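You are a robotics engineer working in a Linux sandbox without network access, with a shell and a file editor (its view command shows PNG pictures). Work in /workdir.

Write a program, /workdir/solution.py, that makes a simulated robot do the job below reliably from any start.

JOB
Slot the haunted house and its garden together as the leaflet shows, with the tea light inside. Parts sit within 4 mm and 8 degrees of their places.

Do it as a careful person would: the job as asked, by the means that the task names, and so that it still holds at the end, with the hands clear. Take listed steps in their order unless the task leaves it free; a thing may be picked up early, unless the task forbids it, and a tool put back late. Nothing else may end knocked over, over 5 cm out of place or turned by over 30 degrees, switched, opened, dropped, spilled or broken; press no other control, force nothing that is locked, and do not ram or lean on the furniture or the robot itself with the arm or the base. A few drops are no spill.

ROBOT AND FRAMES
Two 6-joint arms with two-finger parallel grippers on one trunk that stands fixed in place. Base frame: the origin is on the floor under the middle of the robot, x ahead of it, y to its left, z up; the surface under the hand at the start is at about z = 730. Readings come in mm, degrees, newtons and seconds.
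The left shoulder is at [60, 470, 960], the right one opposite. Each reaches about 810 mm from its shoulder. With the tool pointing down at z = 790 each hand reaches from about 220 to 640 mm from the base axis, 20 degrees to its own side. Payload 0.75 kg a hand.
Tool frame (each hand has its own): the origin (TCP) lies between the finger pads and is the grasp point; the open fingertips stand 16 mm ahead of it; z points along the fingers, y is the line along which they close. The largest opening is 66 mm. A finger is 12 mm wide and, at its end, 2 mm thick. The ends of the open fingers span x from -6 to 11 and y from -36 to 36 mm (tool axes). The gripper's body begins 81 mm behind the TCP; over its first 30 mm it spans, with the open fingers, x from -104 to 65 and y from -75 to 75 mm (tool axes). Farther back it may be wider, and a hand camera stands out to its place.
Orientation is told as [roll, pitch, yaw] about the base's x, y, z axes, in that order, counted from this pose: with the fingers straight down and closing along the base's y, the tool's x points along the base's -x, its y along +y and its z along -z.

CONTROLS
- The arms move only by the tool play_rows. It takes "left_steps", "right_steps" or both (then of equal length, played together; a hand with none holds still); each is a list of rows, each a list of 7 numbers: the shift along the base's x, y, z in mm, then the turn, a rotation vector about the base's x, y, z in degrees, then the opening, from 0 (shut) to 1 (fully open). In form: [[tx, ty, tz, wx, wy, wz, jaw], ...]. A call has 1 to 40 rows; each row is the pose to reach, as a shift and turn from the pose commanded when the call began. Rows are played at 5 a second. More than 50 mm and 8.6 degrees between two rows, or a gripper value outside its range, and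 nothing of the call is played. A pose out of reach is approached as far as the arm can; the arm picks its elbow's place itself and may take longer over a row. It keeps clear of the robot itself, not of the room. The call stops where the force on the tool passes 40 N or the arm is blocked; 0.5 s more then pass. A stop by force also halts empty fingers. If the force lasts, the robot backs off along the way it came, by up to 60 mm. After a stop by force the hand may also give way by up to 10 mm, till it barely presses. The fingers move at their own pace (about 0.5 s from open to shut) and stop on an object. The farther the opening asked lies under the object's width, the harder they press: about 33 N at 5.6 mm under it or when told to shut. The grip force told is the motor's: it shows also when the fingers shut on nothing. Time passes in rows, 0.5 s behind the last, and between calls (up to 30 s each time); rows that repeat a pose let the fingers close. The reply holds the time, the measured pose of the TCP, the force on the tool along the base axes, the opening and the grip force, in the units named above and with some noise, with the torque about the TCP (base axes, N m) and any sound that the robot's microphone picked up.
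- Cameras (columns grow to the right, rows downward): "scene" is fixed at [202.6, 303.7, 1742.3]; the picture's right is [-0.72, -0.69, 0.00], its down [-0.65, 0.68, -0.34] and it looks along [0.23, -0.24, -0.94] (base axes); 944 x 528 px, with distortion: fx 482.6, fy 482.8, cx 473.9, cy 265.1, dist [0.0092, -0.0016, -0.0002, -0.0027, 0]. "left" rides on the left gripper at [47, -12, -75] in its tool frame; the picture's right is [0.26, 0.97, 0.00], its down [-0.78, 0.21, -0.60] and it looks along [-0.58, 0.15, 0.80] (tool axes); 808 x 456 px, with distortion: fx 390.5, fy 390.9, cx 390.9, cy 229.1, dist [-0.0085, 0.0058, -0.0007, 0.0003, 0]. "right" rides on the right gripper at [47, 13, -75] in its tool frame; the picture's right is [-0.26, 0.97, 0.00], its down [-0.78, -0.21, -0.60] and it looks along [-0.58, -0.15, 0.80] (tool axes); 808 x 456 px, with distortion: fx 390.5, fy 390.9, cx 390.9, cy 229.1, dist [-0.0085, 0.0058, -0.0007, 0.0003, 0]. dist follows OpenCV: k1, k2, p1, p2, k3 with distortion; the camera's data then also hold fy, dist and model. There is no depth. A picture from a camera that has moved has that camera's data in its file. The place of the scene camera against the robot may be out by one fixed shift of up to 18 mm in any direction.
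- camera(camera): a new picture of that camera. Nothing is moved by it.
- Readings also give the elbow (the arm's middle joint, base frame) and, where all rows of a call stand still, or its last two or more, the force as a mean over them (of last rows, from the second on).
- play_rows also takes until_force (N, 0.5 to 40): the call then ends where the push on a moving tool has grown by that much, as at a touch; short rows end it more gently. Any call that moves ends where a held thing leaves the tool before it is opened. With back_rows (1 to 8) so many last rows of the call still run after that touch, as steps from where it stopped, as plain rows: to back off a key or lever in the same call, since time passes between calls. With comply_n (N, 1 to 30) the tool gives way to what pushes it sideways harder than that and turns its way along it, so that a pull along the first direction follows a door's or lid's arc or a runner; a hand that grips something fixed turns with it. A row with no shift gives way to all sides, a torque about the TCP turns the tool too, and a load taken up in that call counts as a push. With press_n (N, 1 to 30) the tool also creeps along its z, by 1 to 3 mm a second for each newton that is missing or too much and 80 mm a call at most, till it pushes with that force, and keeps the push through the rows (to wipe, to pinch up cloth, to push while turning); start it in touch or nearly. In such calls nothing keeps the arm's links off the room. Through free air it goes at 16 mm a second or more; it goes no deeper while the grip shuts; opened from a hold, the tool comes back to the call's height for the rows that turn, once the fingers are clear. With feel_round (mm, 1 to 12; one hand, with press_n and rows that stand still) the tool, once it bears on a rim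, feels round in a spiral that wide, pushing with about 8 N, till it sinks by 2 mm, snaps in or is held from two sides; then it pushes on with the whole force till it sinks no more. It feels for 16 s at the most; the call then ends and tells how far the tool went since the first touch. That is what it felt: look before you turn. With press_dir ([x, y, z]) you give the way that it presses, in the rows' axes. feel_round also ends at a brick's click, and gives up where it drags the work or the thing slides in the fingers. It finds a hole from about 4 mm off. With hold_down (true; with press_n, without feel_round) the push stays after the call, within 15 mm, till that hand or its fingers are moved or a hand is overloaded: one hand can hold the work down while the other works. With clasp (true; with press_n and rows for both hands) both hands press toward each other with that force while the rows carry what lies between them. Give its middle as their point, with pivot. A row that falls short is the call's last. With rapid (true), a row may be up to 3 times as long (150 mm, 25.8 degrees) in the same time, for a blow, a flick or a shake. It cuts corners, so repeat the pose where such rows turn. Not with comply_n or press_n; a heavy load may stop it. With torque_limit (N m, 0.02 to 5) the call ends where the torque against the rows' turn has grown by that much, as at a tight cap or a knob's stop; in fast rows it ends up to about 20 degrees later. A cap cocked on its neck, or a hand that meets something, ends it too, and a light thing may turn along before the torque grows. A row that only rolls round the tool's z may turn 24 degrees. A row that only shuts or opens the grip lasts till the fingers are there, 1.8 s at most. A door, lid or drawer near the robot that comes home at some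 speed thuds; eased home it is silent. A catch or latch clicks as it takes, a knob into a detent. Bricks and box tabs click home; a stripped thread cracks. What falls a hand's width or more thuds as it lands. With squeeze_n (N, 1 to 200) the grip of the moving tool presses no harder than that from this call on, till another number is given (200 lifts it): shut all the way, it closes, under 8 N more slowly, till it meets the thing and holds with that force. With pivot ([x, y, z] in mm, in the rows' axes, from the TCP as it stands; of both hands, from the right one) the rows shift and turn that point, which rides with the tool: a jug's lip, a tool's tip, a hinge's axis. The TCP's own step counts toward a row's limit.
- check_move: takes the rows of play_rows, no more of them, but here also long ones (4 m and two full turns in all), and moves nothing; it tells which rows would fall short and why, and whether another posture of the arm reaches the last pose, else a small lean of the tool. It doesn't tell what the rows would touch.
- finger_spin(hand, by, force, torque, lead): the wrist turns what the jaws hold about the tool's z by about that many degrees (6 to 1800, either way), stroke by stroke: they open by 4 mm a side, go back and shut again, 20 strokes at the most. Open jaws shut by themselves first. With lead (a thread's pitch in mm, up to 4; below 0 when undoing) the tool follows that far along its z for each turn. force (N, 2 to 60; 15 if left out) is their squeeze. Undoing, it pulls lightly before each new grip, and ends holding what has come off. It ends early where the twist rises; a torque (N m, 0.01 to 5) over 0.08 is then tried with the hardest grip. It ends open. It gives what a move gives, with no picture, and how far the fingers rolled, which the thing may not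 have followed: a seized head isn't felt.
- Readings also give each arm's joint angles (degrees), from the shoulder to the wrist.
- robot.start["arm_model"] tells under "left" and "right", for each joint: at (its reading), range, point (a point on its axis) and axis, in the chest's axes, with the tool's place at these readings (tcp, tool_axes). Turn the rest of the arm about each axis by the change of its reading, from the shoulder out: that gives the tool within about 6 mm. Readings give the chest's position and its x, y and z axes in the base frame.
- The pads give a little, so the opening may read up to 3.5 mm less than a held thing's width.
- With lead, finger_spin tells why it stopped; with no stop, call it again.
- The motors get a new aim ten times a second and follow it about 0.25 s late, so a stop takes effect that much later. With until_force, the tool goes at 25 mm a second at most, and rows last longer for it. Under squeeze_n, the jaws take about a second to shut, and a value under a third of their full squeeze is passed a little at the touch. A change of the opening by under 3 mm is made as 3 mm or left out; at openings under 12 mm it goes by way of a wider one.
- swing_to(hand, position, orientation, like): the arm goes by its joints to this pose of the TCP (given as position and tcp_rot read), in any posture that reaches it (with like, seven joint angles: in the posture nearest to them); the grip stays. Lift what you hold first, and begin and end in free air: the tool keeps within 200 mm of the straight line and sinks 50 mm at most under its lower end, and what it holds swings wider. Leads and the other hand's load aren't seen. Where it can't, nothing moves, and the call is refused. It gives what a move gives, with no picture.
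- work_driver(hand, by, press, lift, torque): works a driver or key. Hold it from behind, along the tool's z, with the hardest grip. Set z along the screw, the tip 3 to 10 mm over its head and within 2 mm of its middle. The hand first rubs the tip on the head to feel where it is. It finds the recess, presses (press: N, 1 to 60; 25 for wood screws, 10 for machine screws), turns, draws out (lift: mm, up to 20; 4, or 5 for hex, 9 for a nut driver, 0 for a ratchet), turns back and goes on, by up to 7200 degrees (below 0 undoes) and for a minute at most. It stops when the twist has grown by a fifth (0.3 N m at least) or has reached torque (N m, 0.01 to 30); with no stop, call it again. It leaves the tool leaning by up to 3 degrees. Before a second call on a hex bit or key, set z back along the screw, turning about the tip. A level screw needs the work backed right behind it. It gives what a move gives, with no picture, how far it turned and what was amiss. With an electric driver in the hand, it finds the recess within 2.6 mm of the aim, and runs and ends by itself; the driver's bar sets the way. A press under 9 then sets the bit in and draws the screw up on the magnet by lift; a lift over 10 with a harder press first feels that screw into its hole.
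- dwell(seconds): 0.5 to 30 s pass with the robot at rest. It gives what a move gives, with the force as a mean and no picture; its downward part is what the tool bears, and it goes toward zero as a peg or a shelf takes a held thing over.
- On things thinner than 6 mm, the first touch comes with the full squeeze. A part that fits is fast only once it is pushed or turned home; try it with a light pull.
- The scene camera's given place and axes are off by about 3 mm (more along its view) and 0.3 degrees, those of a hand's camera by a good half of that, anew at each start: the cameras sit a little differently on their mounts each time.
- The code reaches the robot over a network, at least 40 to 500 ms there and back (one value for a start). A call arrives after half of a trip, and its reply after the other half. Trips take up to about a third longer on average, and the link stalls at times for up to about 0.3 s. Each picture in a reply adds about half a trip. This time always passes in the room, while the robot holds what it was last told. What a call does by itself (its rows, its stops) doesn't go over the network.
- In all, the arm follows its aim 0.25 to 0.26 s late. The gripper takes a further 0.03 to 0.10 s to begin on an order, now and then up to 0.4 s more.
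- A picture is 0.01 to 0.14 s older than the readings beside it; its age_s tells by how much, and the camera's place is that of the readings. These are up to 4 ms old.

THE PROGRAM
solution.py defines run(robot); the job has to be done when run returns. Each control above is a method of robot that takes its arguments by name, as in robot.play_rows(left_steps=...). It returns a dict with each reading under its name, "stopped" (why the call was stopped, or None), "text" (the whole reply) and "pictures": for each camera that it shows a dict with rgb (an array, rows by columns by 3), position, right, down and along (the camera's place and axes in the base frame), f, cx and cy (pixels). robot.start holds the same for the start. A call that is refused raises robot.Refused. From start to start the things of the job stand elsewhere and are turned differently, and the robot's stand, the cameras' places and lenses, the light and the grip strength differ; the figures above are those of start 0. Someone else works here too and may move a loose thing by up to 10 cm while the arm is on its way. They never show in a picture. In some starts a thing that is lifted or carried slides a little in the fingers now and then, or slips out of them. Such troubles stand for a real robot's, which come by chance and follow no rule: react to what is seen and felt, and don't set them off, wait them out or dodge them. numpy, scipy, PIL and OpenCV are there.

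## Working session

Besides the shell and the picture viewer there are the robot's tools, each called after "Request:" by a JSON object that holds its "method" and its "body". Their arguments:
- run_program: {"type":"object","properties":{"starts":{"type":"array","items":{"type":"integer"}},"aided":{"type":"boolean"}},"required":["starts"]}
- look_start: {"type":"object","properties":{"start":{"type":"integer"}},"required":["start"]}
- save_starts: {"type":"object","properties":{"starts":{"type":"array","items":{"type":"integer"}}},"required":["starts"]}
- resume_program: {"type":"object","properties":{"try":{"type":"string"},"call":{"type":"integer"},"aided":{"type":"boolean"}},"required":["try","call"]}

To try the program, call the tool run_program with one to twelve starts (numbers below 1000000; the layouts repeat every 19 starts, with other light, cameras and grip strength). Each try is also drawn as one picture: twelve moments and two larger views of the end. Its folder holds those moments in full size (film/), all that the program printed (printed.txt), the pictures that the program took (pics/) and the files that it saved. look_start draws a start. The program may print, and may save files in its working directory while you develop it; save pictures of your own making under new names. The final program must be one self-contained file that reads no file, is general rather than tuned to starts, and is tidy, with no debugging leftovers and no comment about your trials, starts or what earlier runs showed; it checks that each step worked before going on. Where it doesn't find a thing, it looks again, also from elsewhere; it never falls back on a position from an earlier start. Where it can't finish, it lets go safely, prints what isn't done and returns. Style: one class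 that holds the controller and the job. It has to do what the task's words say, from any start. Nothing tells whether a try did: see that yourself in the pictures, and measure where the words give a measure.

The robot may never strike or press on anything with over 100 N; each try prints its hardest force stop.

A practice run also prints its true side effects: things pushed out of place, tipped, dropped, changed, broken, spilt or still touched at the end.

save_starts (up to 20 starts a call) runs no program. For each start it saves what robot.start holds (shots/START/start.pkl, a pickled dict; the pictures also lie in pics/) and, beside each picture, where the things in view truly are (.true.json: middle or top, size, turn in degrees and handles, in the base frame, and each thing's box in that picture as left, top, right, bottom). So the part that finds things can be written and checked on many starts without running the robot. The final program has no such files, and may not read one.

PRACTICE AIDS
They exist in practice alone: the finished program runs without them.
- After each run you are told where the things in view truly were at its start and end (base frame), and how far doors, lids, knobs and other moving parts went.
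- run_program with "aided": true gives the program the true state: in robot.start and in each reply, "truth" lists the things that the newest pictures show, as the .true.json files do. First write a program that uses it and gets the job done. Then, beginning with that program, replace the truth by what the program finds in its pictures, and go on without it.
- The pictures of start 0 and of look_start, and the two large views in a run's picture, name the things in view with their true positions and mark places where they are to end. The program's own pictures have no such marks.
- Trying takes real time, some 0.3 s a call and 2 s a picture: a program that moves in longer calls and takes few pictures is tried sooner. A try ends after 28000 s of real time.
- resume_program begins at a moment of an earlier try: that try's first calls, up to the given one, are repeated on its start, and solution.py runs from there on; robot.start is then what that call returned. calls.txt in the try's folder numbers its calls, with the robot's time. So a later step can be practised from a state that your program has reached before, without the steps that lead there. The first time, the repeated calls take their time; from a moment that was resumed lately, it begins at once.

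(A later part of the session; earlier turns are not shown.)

View /tmp/lab0.png

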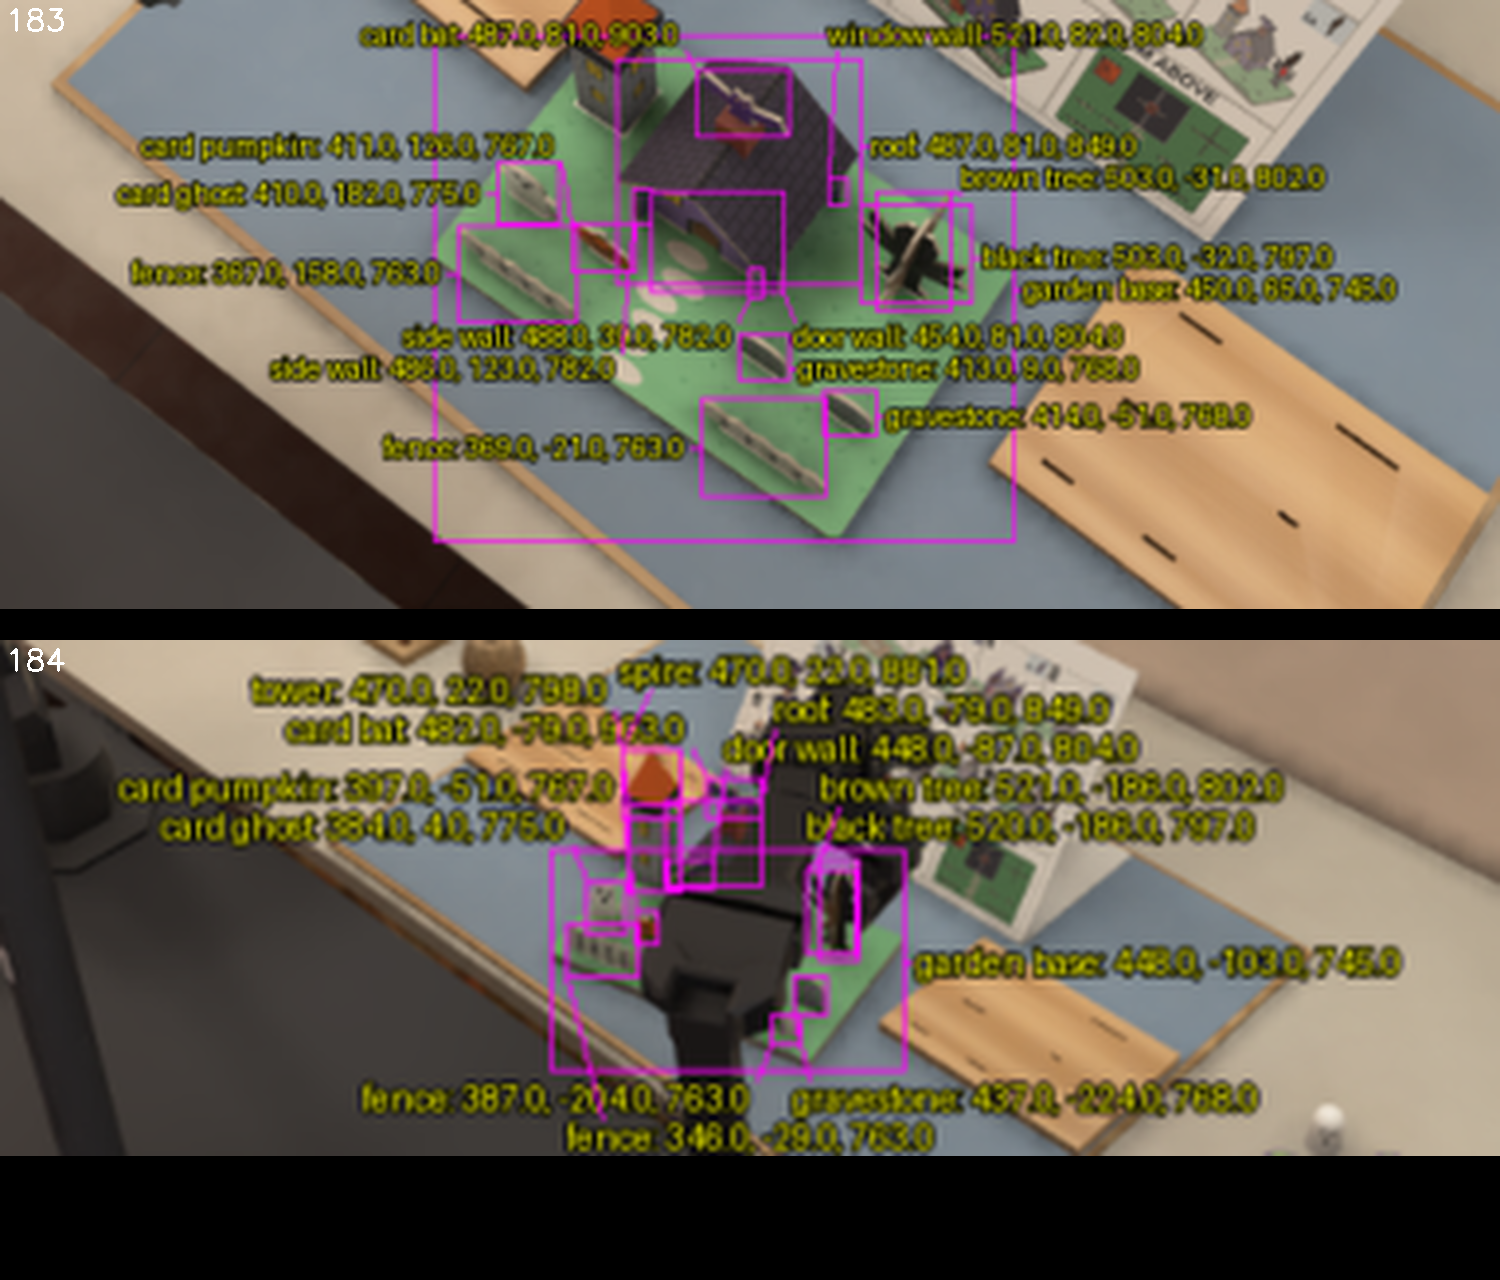

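View /tmp/lab1.png

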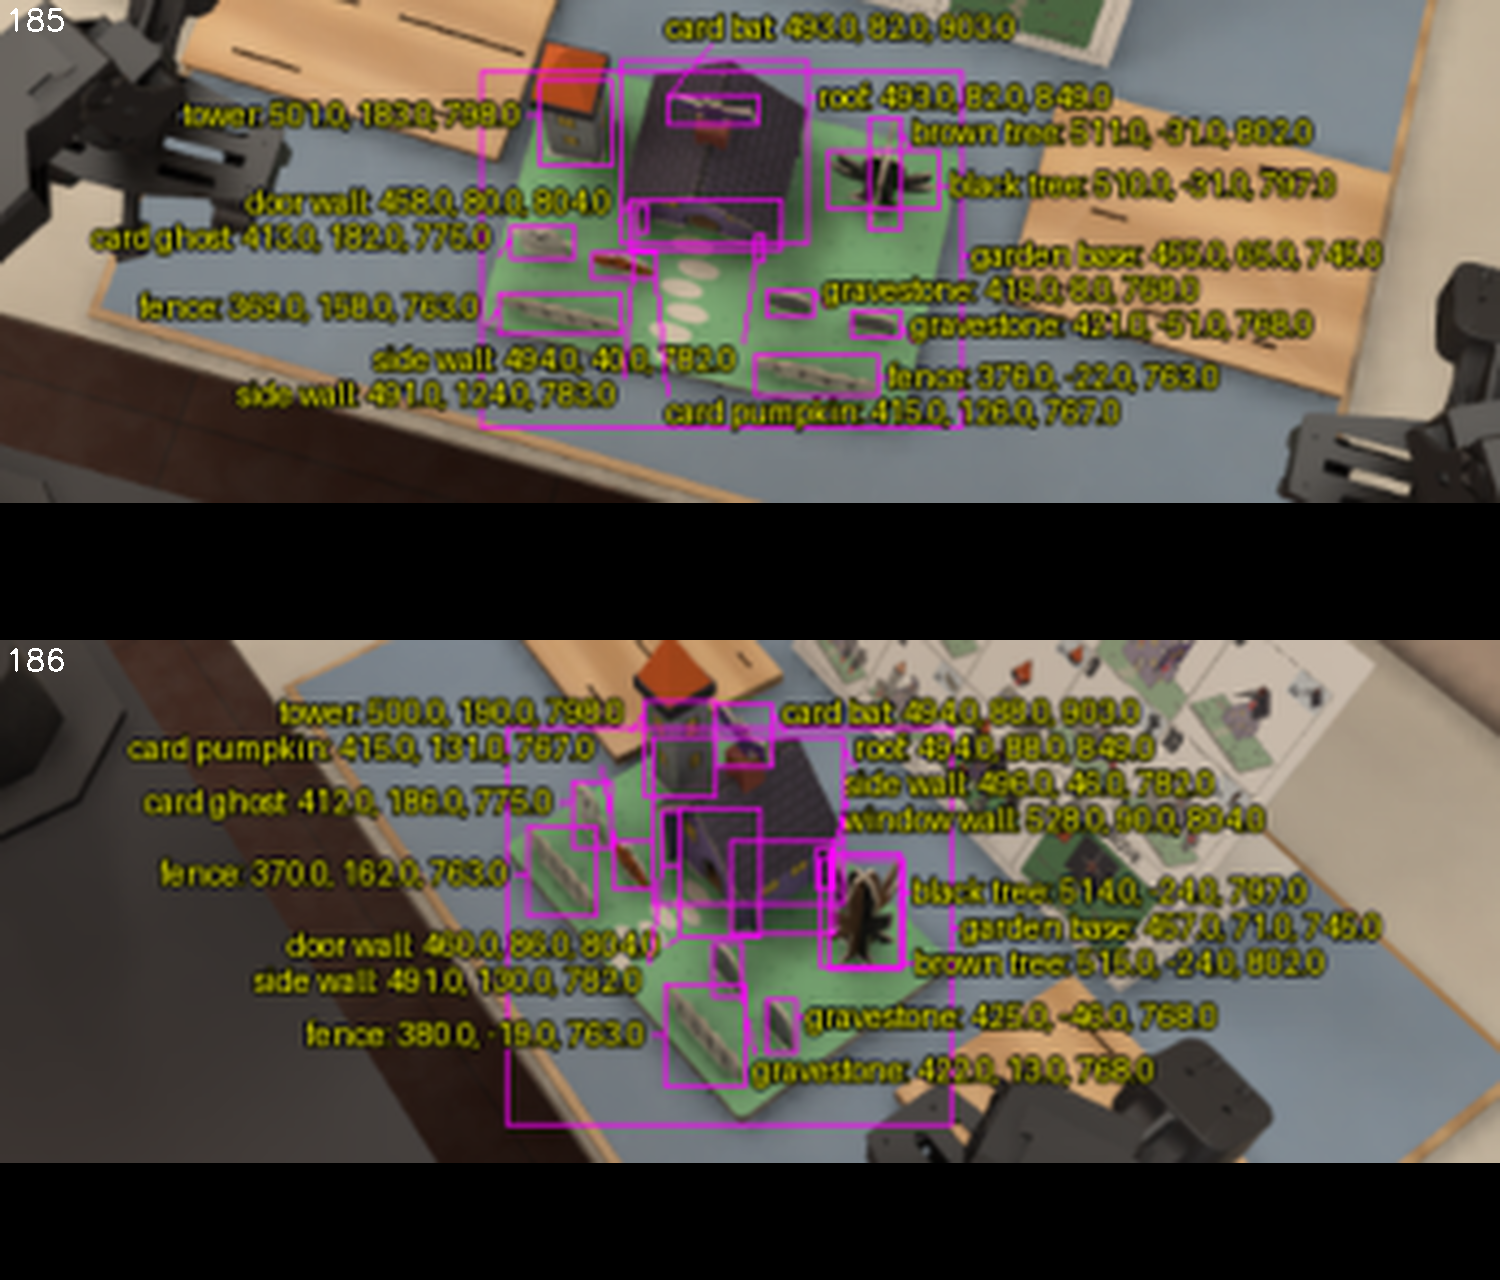

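View /tmp/lab2.png

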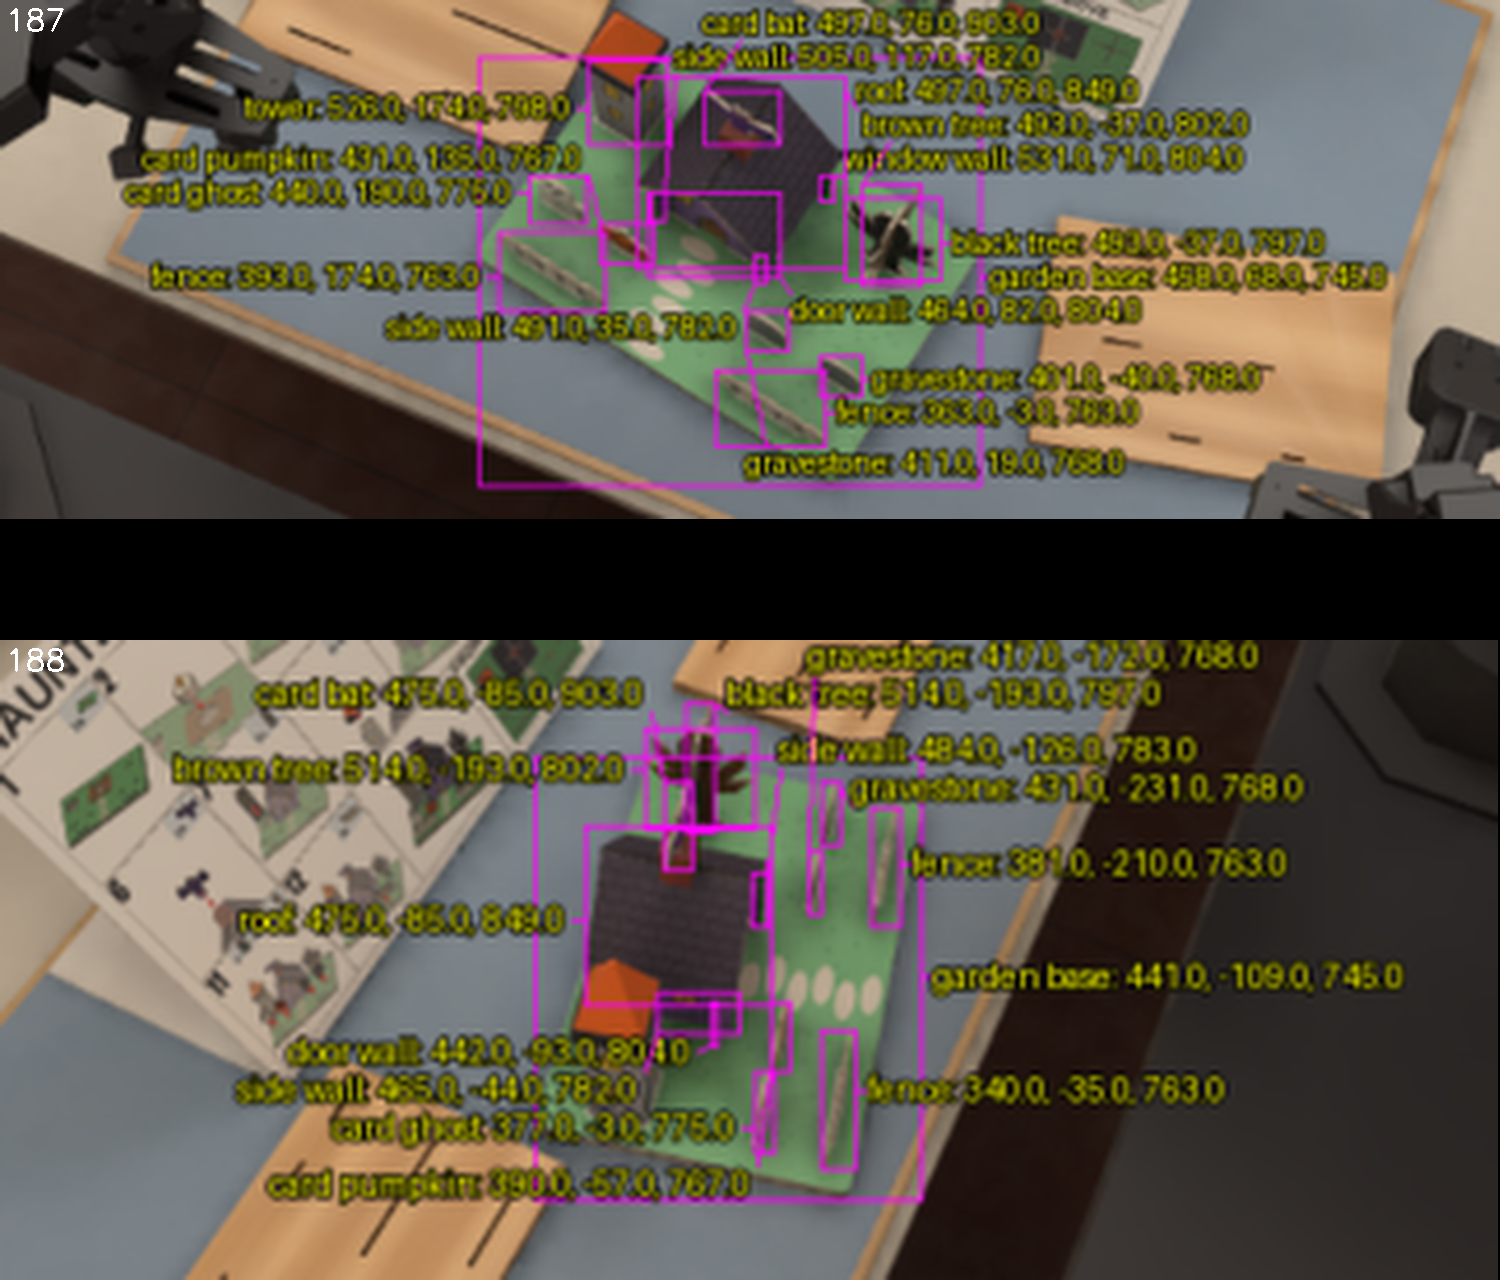

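View /tmp/lab3.png

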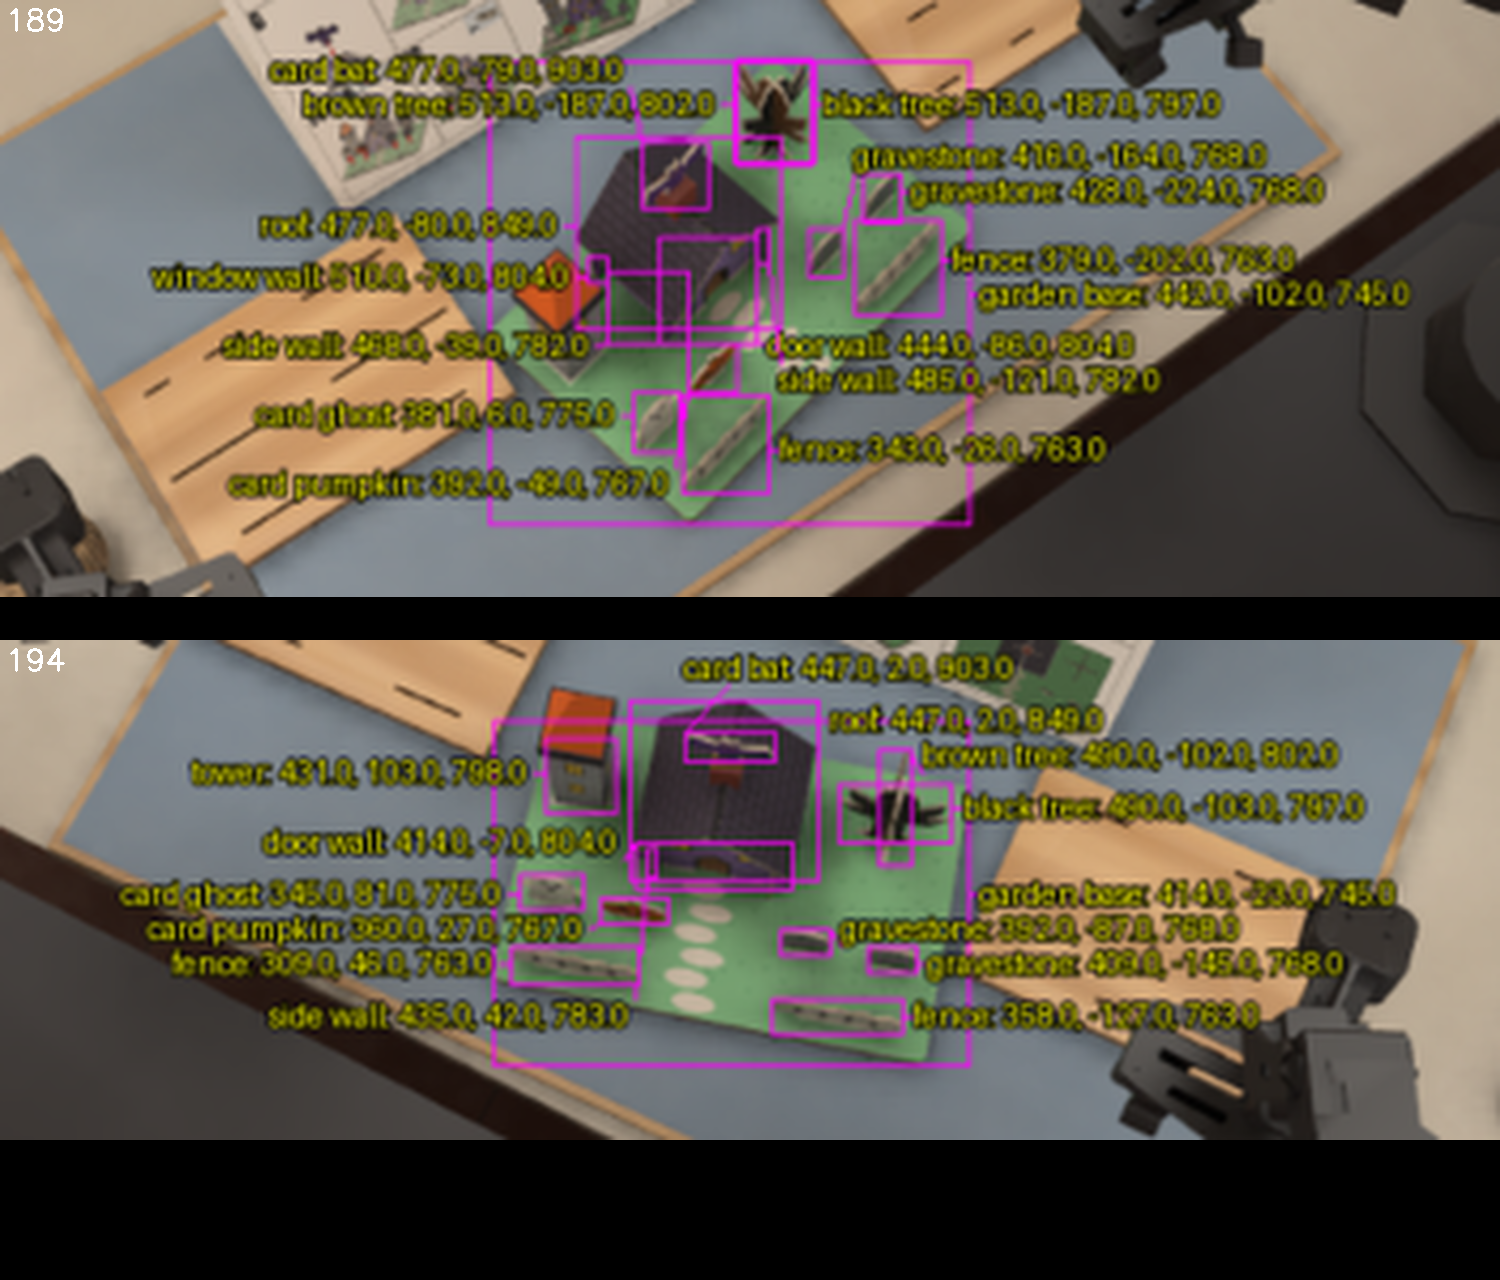

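View /tmp/lab4.png

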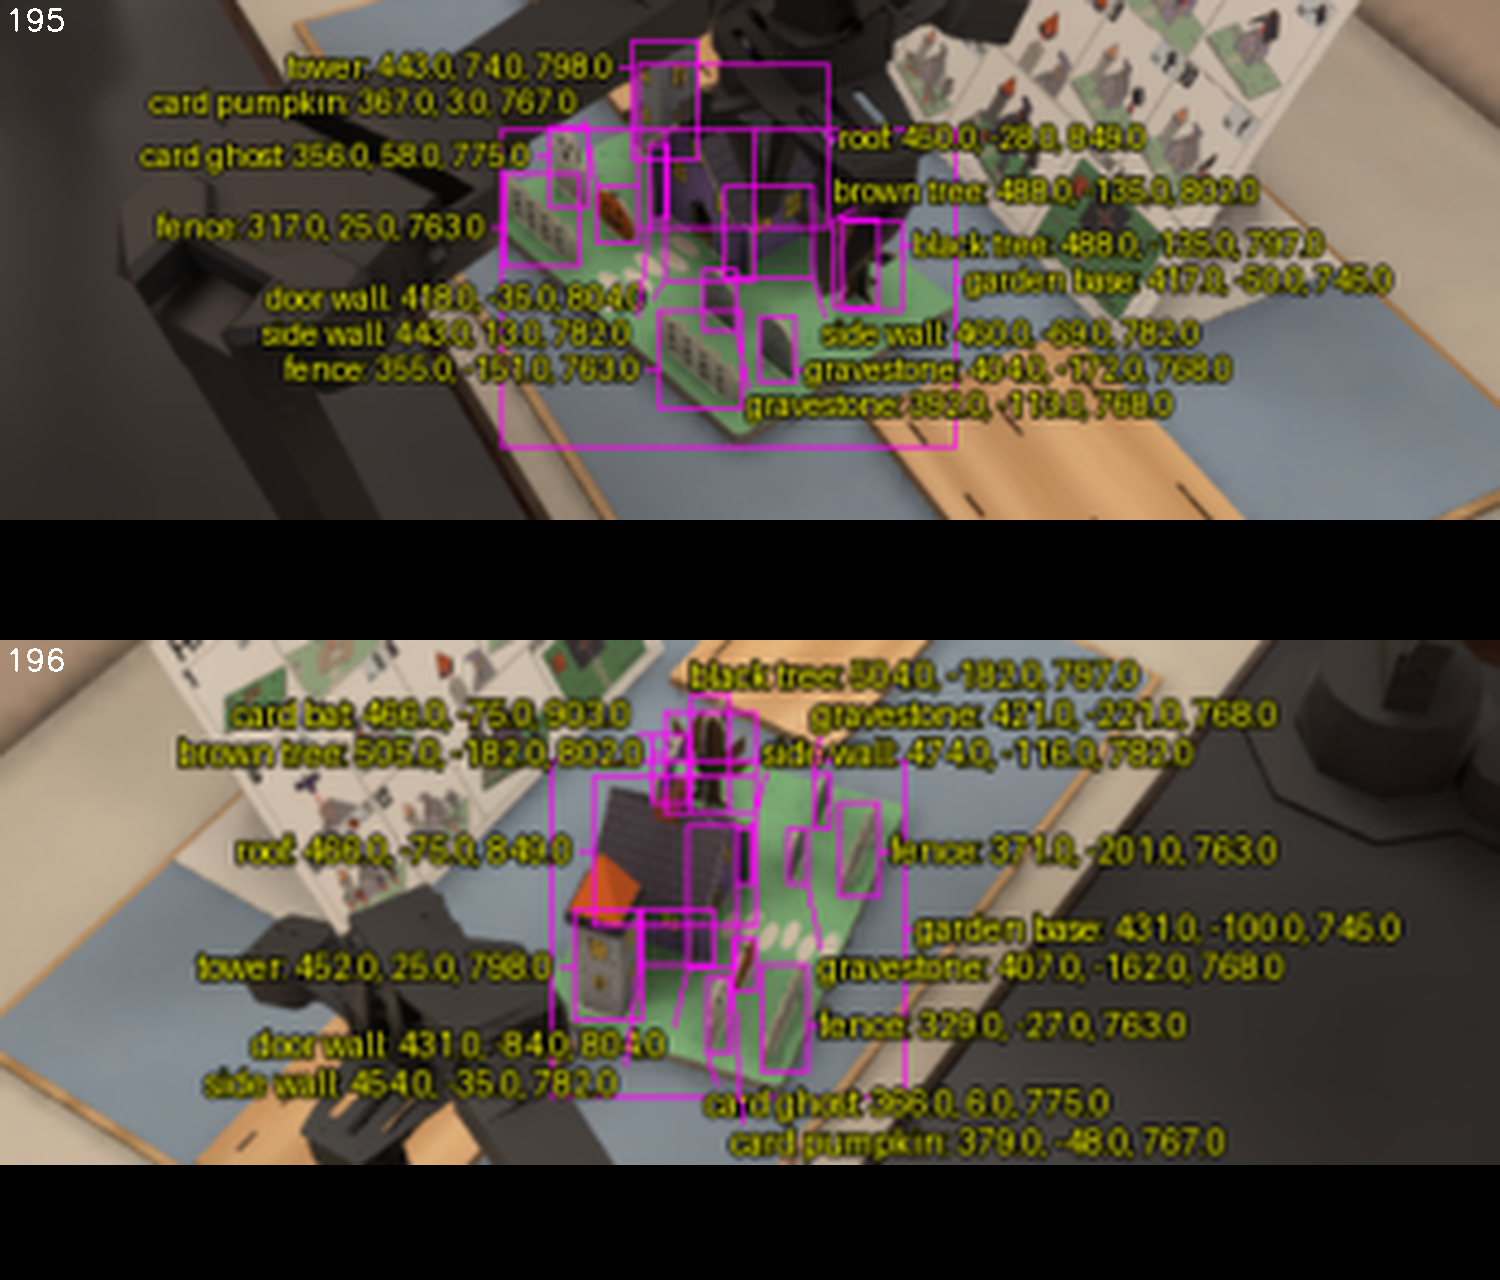

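```bash
cat > /tmp/meas.py <<'E'
import numpy as np
P=dict(win=(-15,72),door=(-15,4),sl=(-57,38),sr=(27,38),roof=(-15,38),bat=(-15,38),tow=(-116,50),spi=(-116,50),t1=(98,52),t2=(98,52),g1=(56,-38),g2=(116,-38),pum=(-62,-38),gho=(-118,-38),fl=(-95,-82),fr=(84,-82))
R={
183:dict(base=(450,65),bat=(487,81),win=(521,82),pum=(411,126),gho=(410,182),fl=(367,158),roof=(487,81),t1=(503,-31),t2=(503,-32),sr=(488,39),sl=(486,123),door=(454,81),g1=(413,9),g2=(414,-51),fr=(369,-21)),
184:dict(base=(448,-103),tow=(470,22),spi=(470,22),bat=(482,-79),roof=(483,-79),door=(448,-87),pum=(397,-51),gho=(384,4),t1=(521,-186),t2=(520,-186),fr=(387,-204),fl=(346,-29),g2=(437,-224),g1=(423,-166),sl=(472,-38),sr=(491,-120)),
185:dict(base=(455,65),bat=(493,82),roof=(493,82),tow=(501,183),t1=(511,-31),t2=(510,-31),door=(458,80),gho=(413,182),fl=(369,158),g1=(419,8),g2=(421,-51),sr=(494,40),sl=(491,124),fr=(376,-22),pum=(415,126)),
186:dict(base=(457,71),tow=(500,190),bat=(494,88),roof=(494,88),pum=(415,131),gho=(412,186),fl=(370,162),sr=(496,46),win=(528,90),t2=(514,-24),t1=(515,-24),door=(460,86),sl=(491,130),fr=(380,-19),g2=(425,-46),g1=(422,13)),
187:dict(base=(458,68),bat=(497,76),sl=(505,117),roof=(497,76),tow=(526,174),t1=(493,-37),t2=(493,-37),win=(531,71),pum=(431,135),gho=(440,190),fl=(393,174),door=(464,82),sr=(491,35),g2=(401,-40),fr=(363,-3),g1=(411,19)),
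188:dict(base=(441,-109),g1=(417,-172),bat=(475,-85),t2=(514,-193),t1=(514,-193),sr=(484,-126),g2=(431,-231),fr=(381,-210),roof=(475,-85),door=(442,-93),sl=(465,-44),gho=(377,-3),pum=(390,-57),fl=(340,-35)),
189:dict(base=(442,-102),bat=(477,-79),t1=(513,-187),t2=(513,-187),g1=(416,-164),g2=(428,-224),roof=(477,-80),win=(510,-73),fr=(379,-202),sl=(468,-39),door=(444,-86),sr=(485,-121),gho=(381,6),fl=(343,-26),pum=(392,-49)),
194:dict(base=(414,-23),bat=(447,2),roof=(447,2),tow=(431,103),t1=(490,-102),t2=(490,-103),door=(414,-7),gho=(345,81),pum=(360,27),fl=(309,46),sl=(435,42),g1=(392,-87),g2=(409,-145),fr=(358,-127)),
195:dict(base=(417,-50),tow=(443,74),pum=(367,3),gho=(356,58),fl=(317,25),door=(418,-35),sl=(443,13),fr=(355,-151),roof=(450,-28),t1=(488,-135),t2=(488,-135),sr=(460,-69),g2=(404,-172),g1=(392,-113),win=(484,-21)),
196:dict(base=(431,-100),t2=(504,-182),bat=(466,-75),g2=(421,-221),t1=(505,-182),sr=(474,-116),roof=(466,-75),fr=(371,-201),tow=(452,25),g1=(407,-162),fl=(329,-27),door=(431,-84),sl=(454,-35),gho=(366,6),pum=(379,-48)),
}
for s,r in R.items():
    ks=[k for k in r if k!='base']
    a=np.array([complex(*P[k]) for k in ks]); b=np.array([complex(*r[k])-complex(*r['base']) for k in ks])
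    rot=(b*a.conj()).sum(); rot/=abs(rot)
    e=abs(b-a*rot); print(s,len(ks),'parts, worst',ks[e.argmax()],round(e.max(),1),'mm')
E
python3 /tmp/meas.py
```

```text
183 14 parts, worst t1 1.3 mm
184 15 parts, worst roof 1.6 mm
185 14 parts, worst g2 1.3 mm
186 15 parts, worst fr 1.4 mm
187 15 parts, worst fr 1.6 mm
188 13 parts, worst bat 0.8 mm
189 14 parts, worst door 1.2 mm
194 13 parts, worst t1 1.4 mm
195 14 parts, worst fr 2.0 mm
196 14 parts, worst bat 2.2 mm
```

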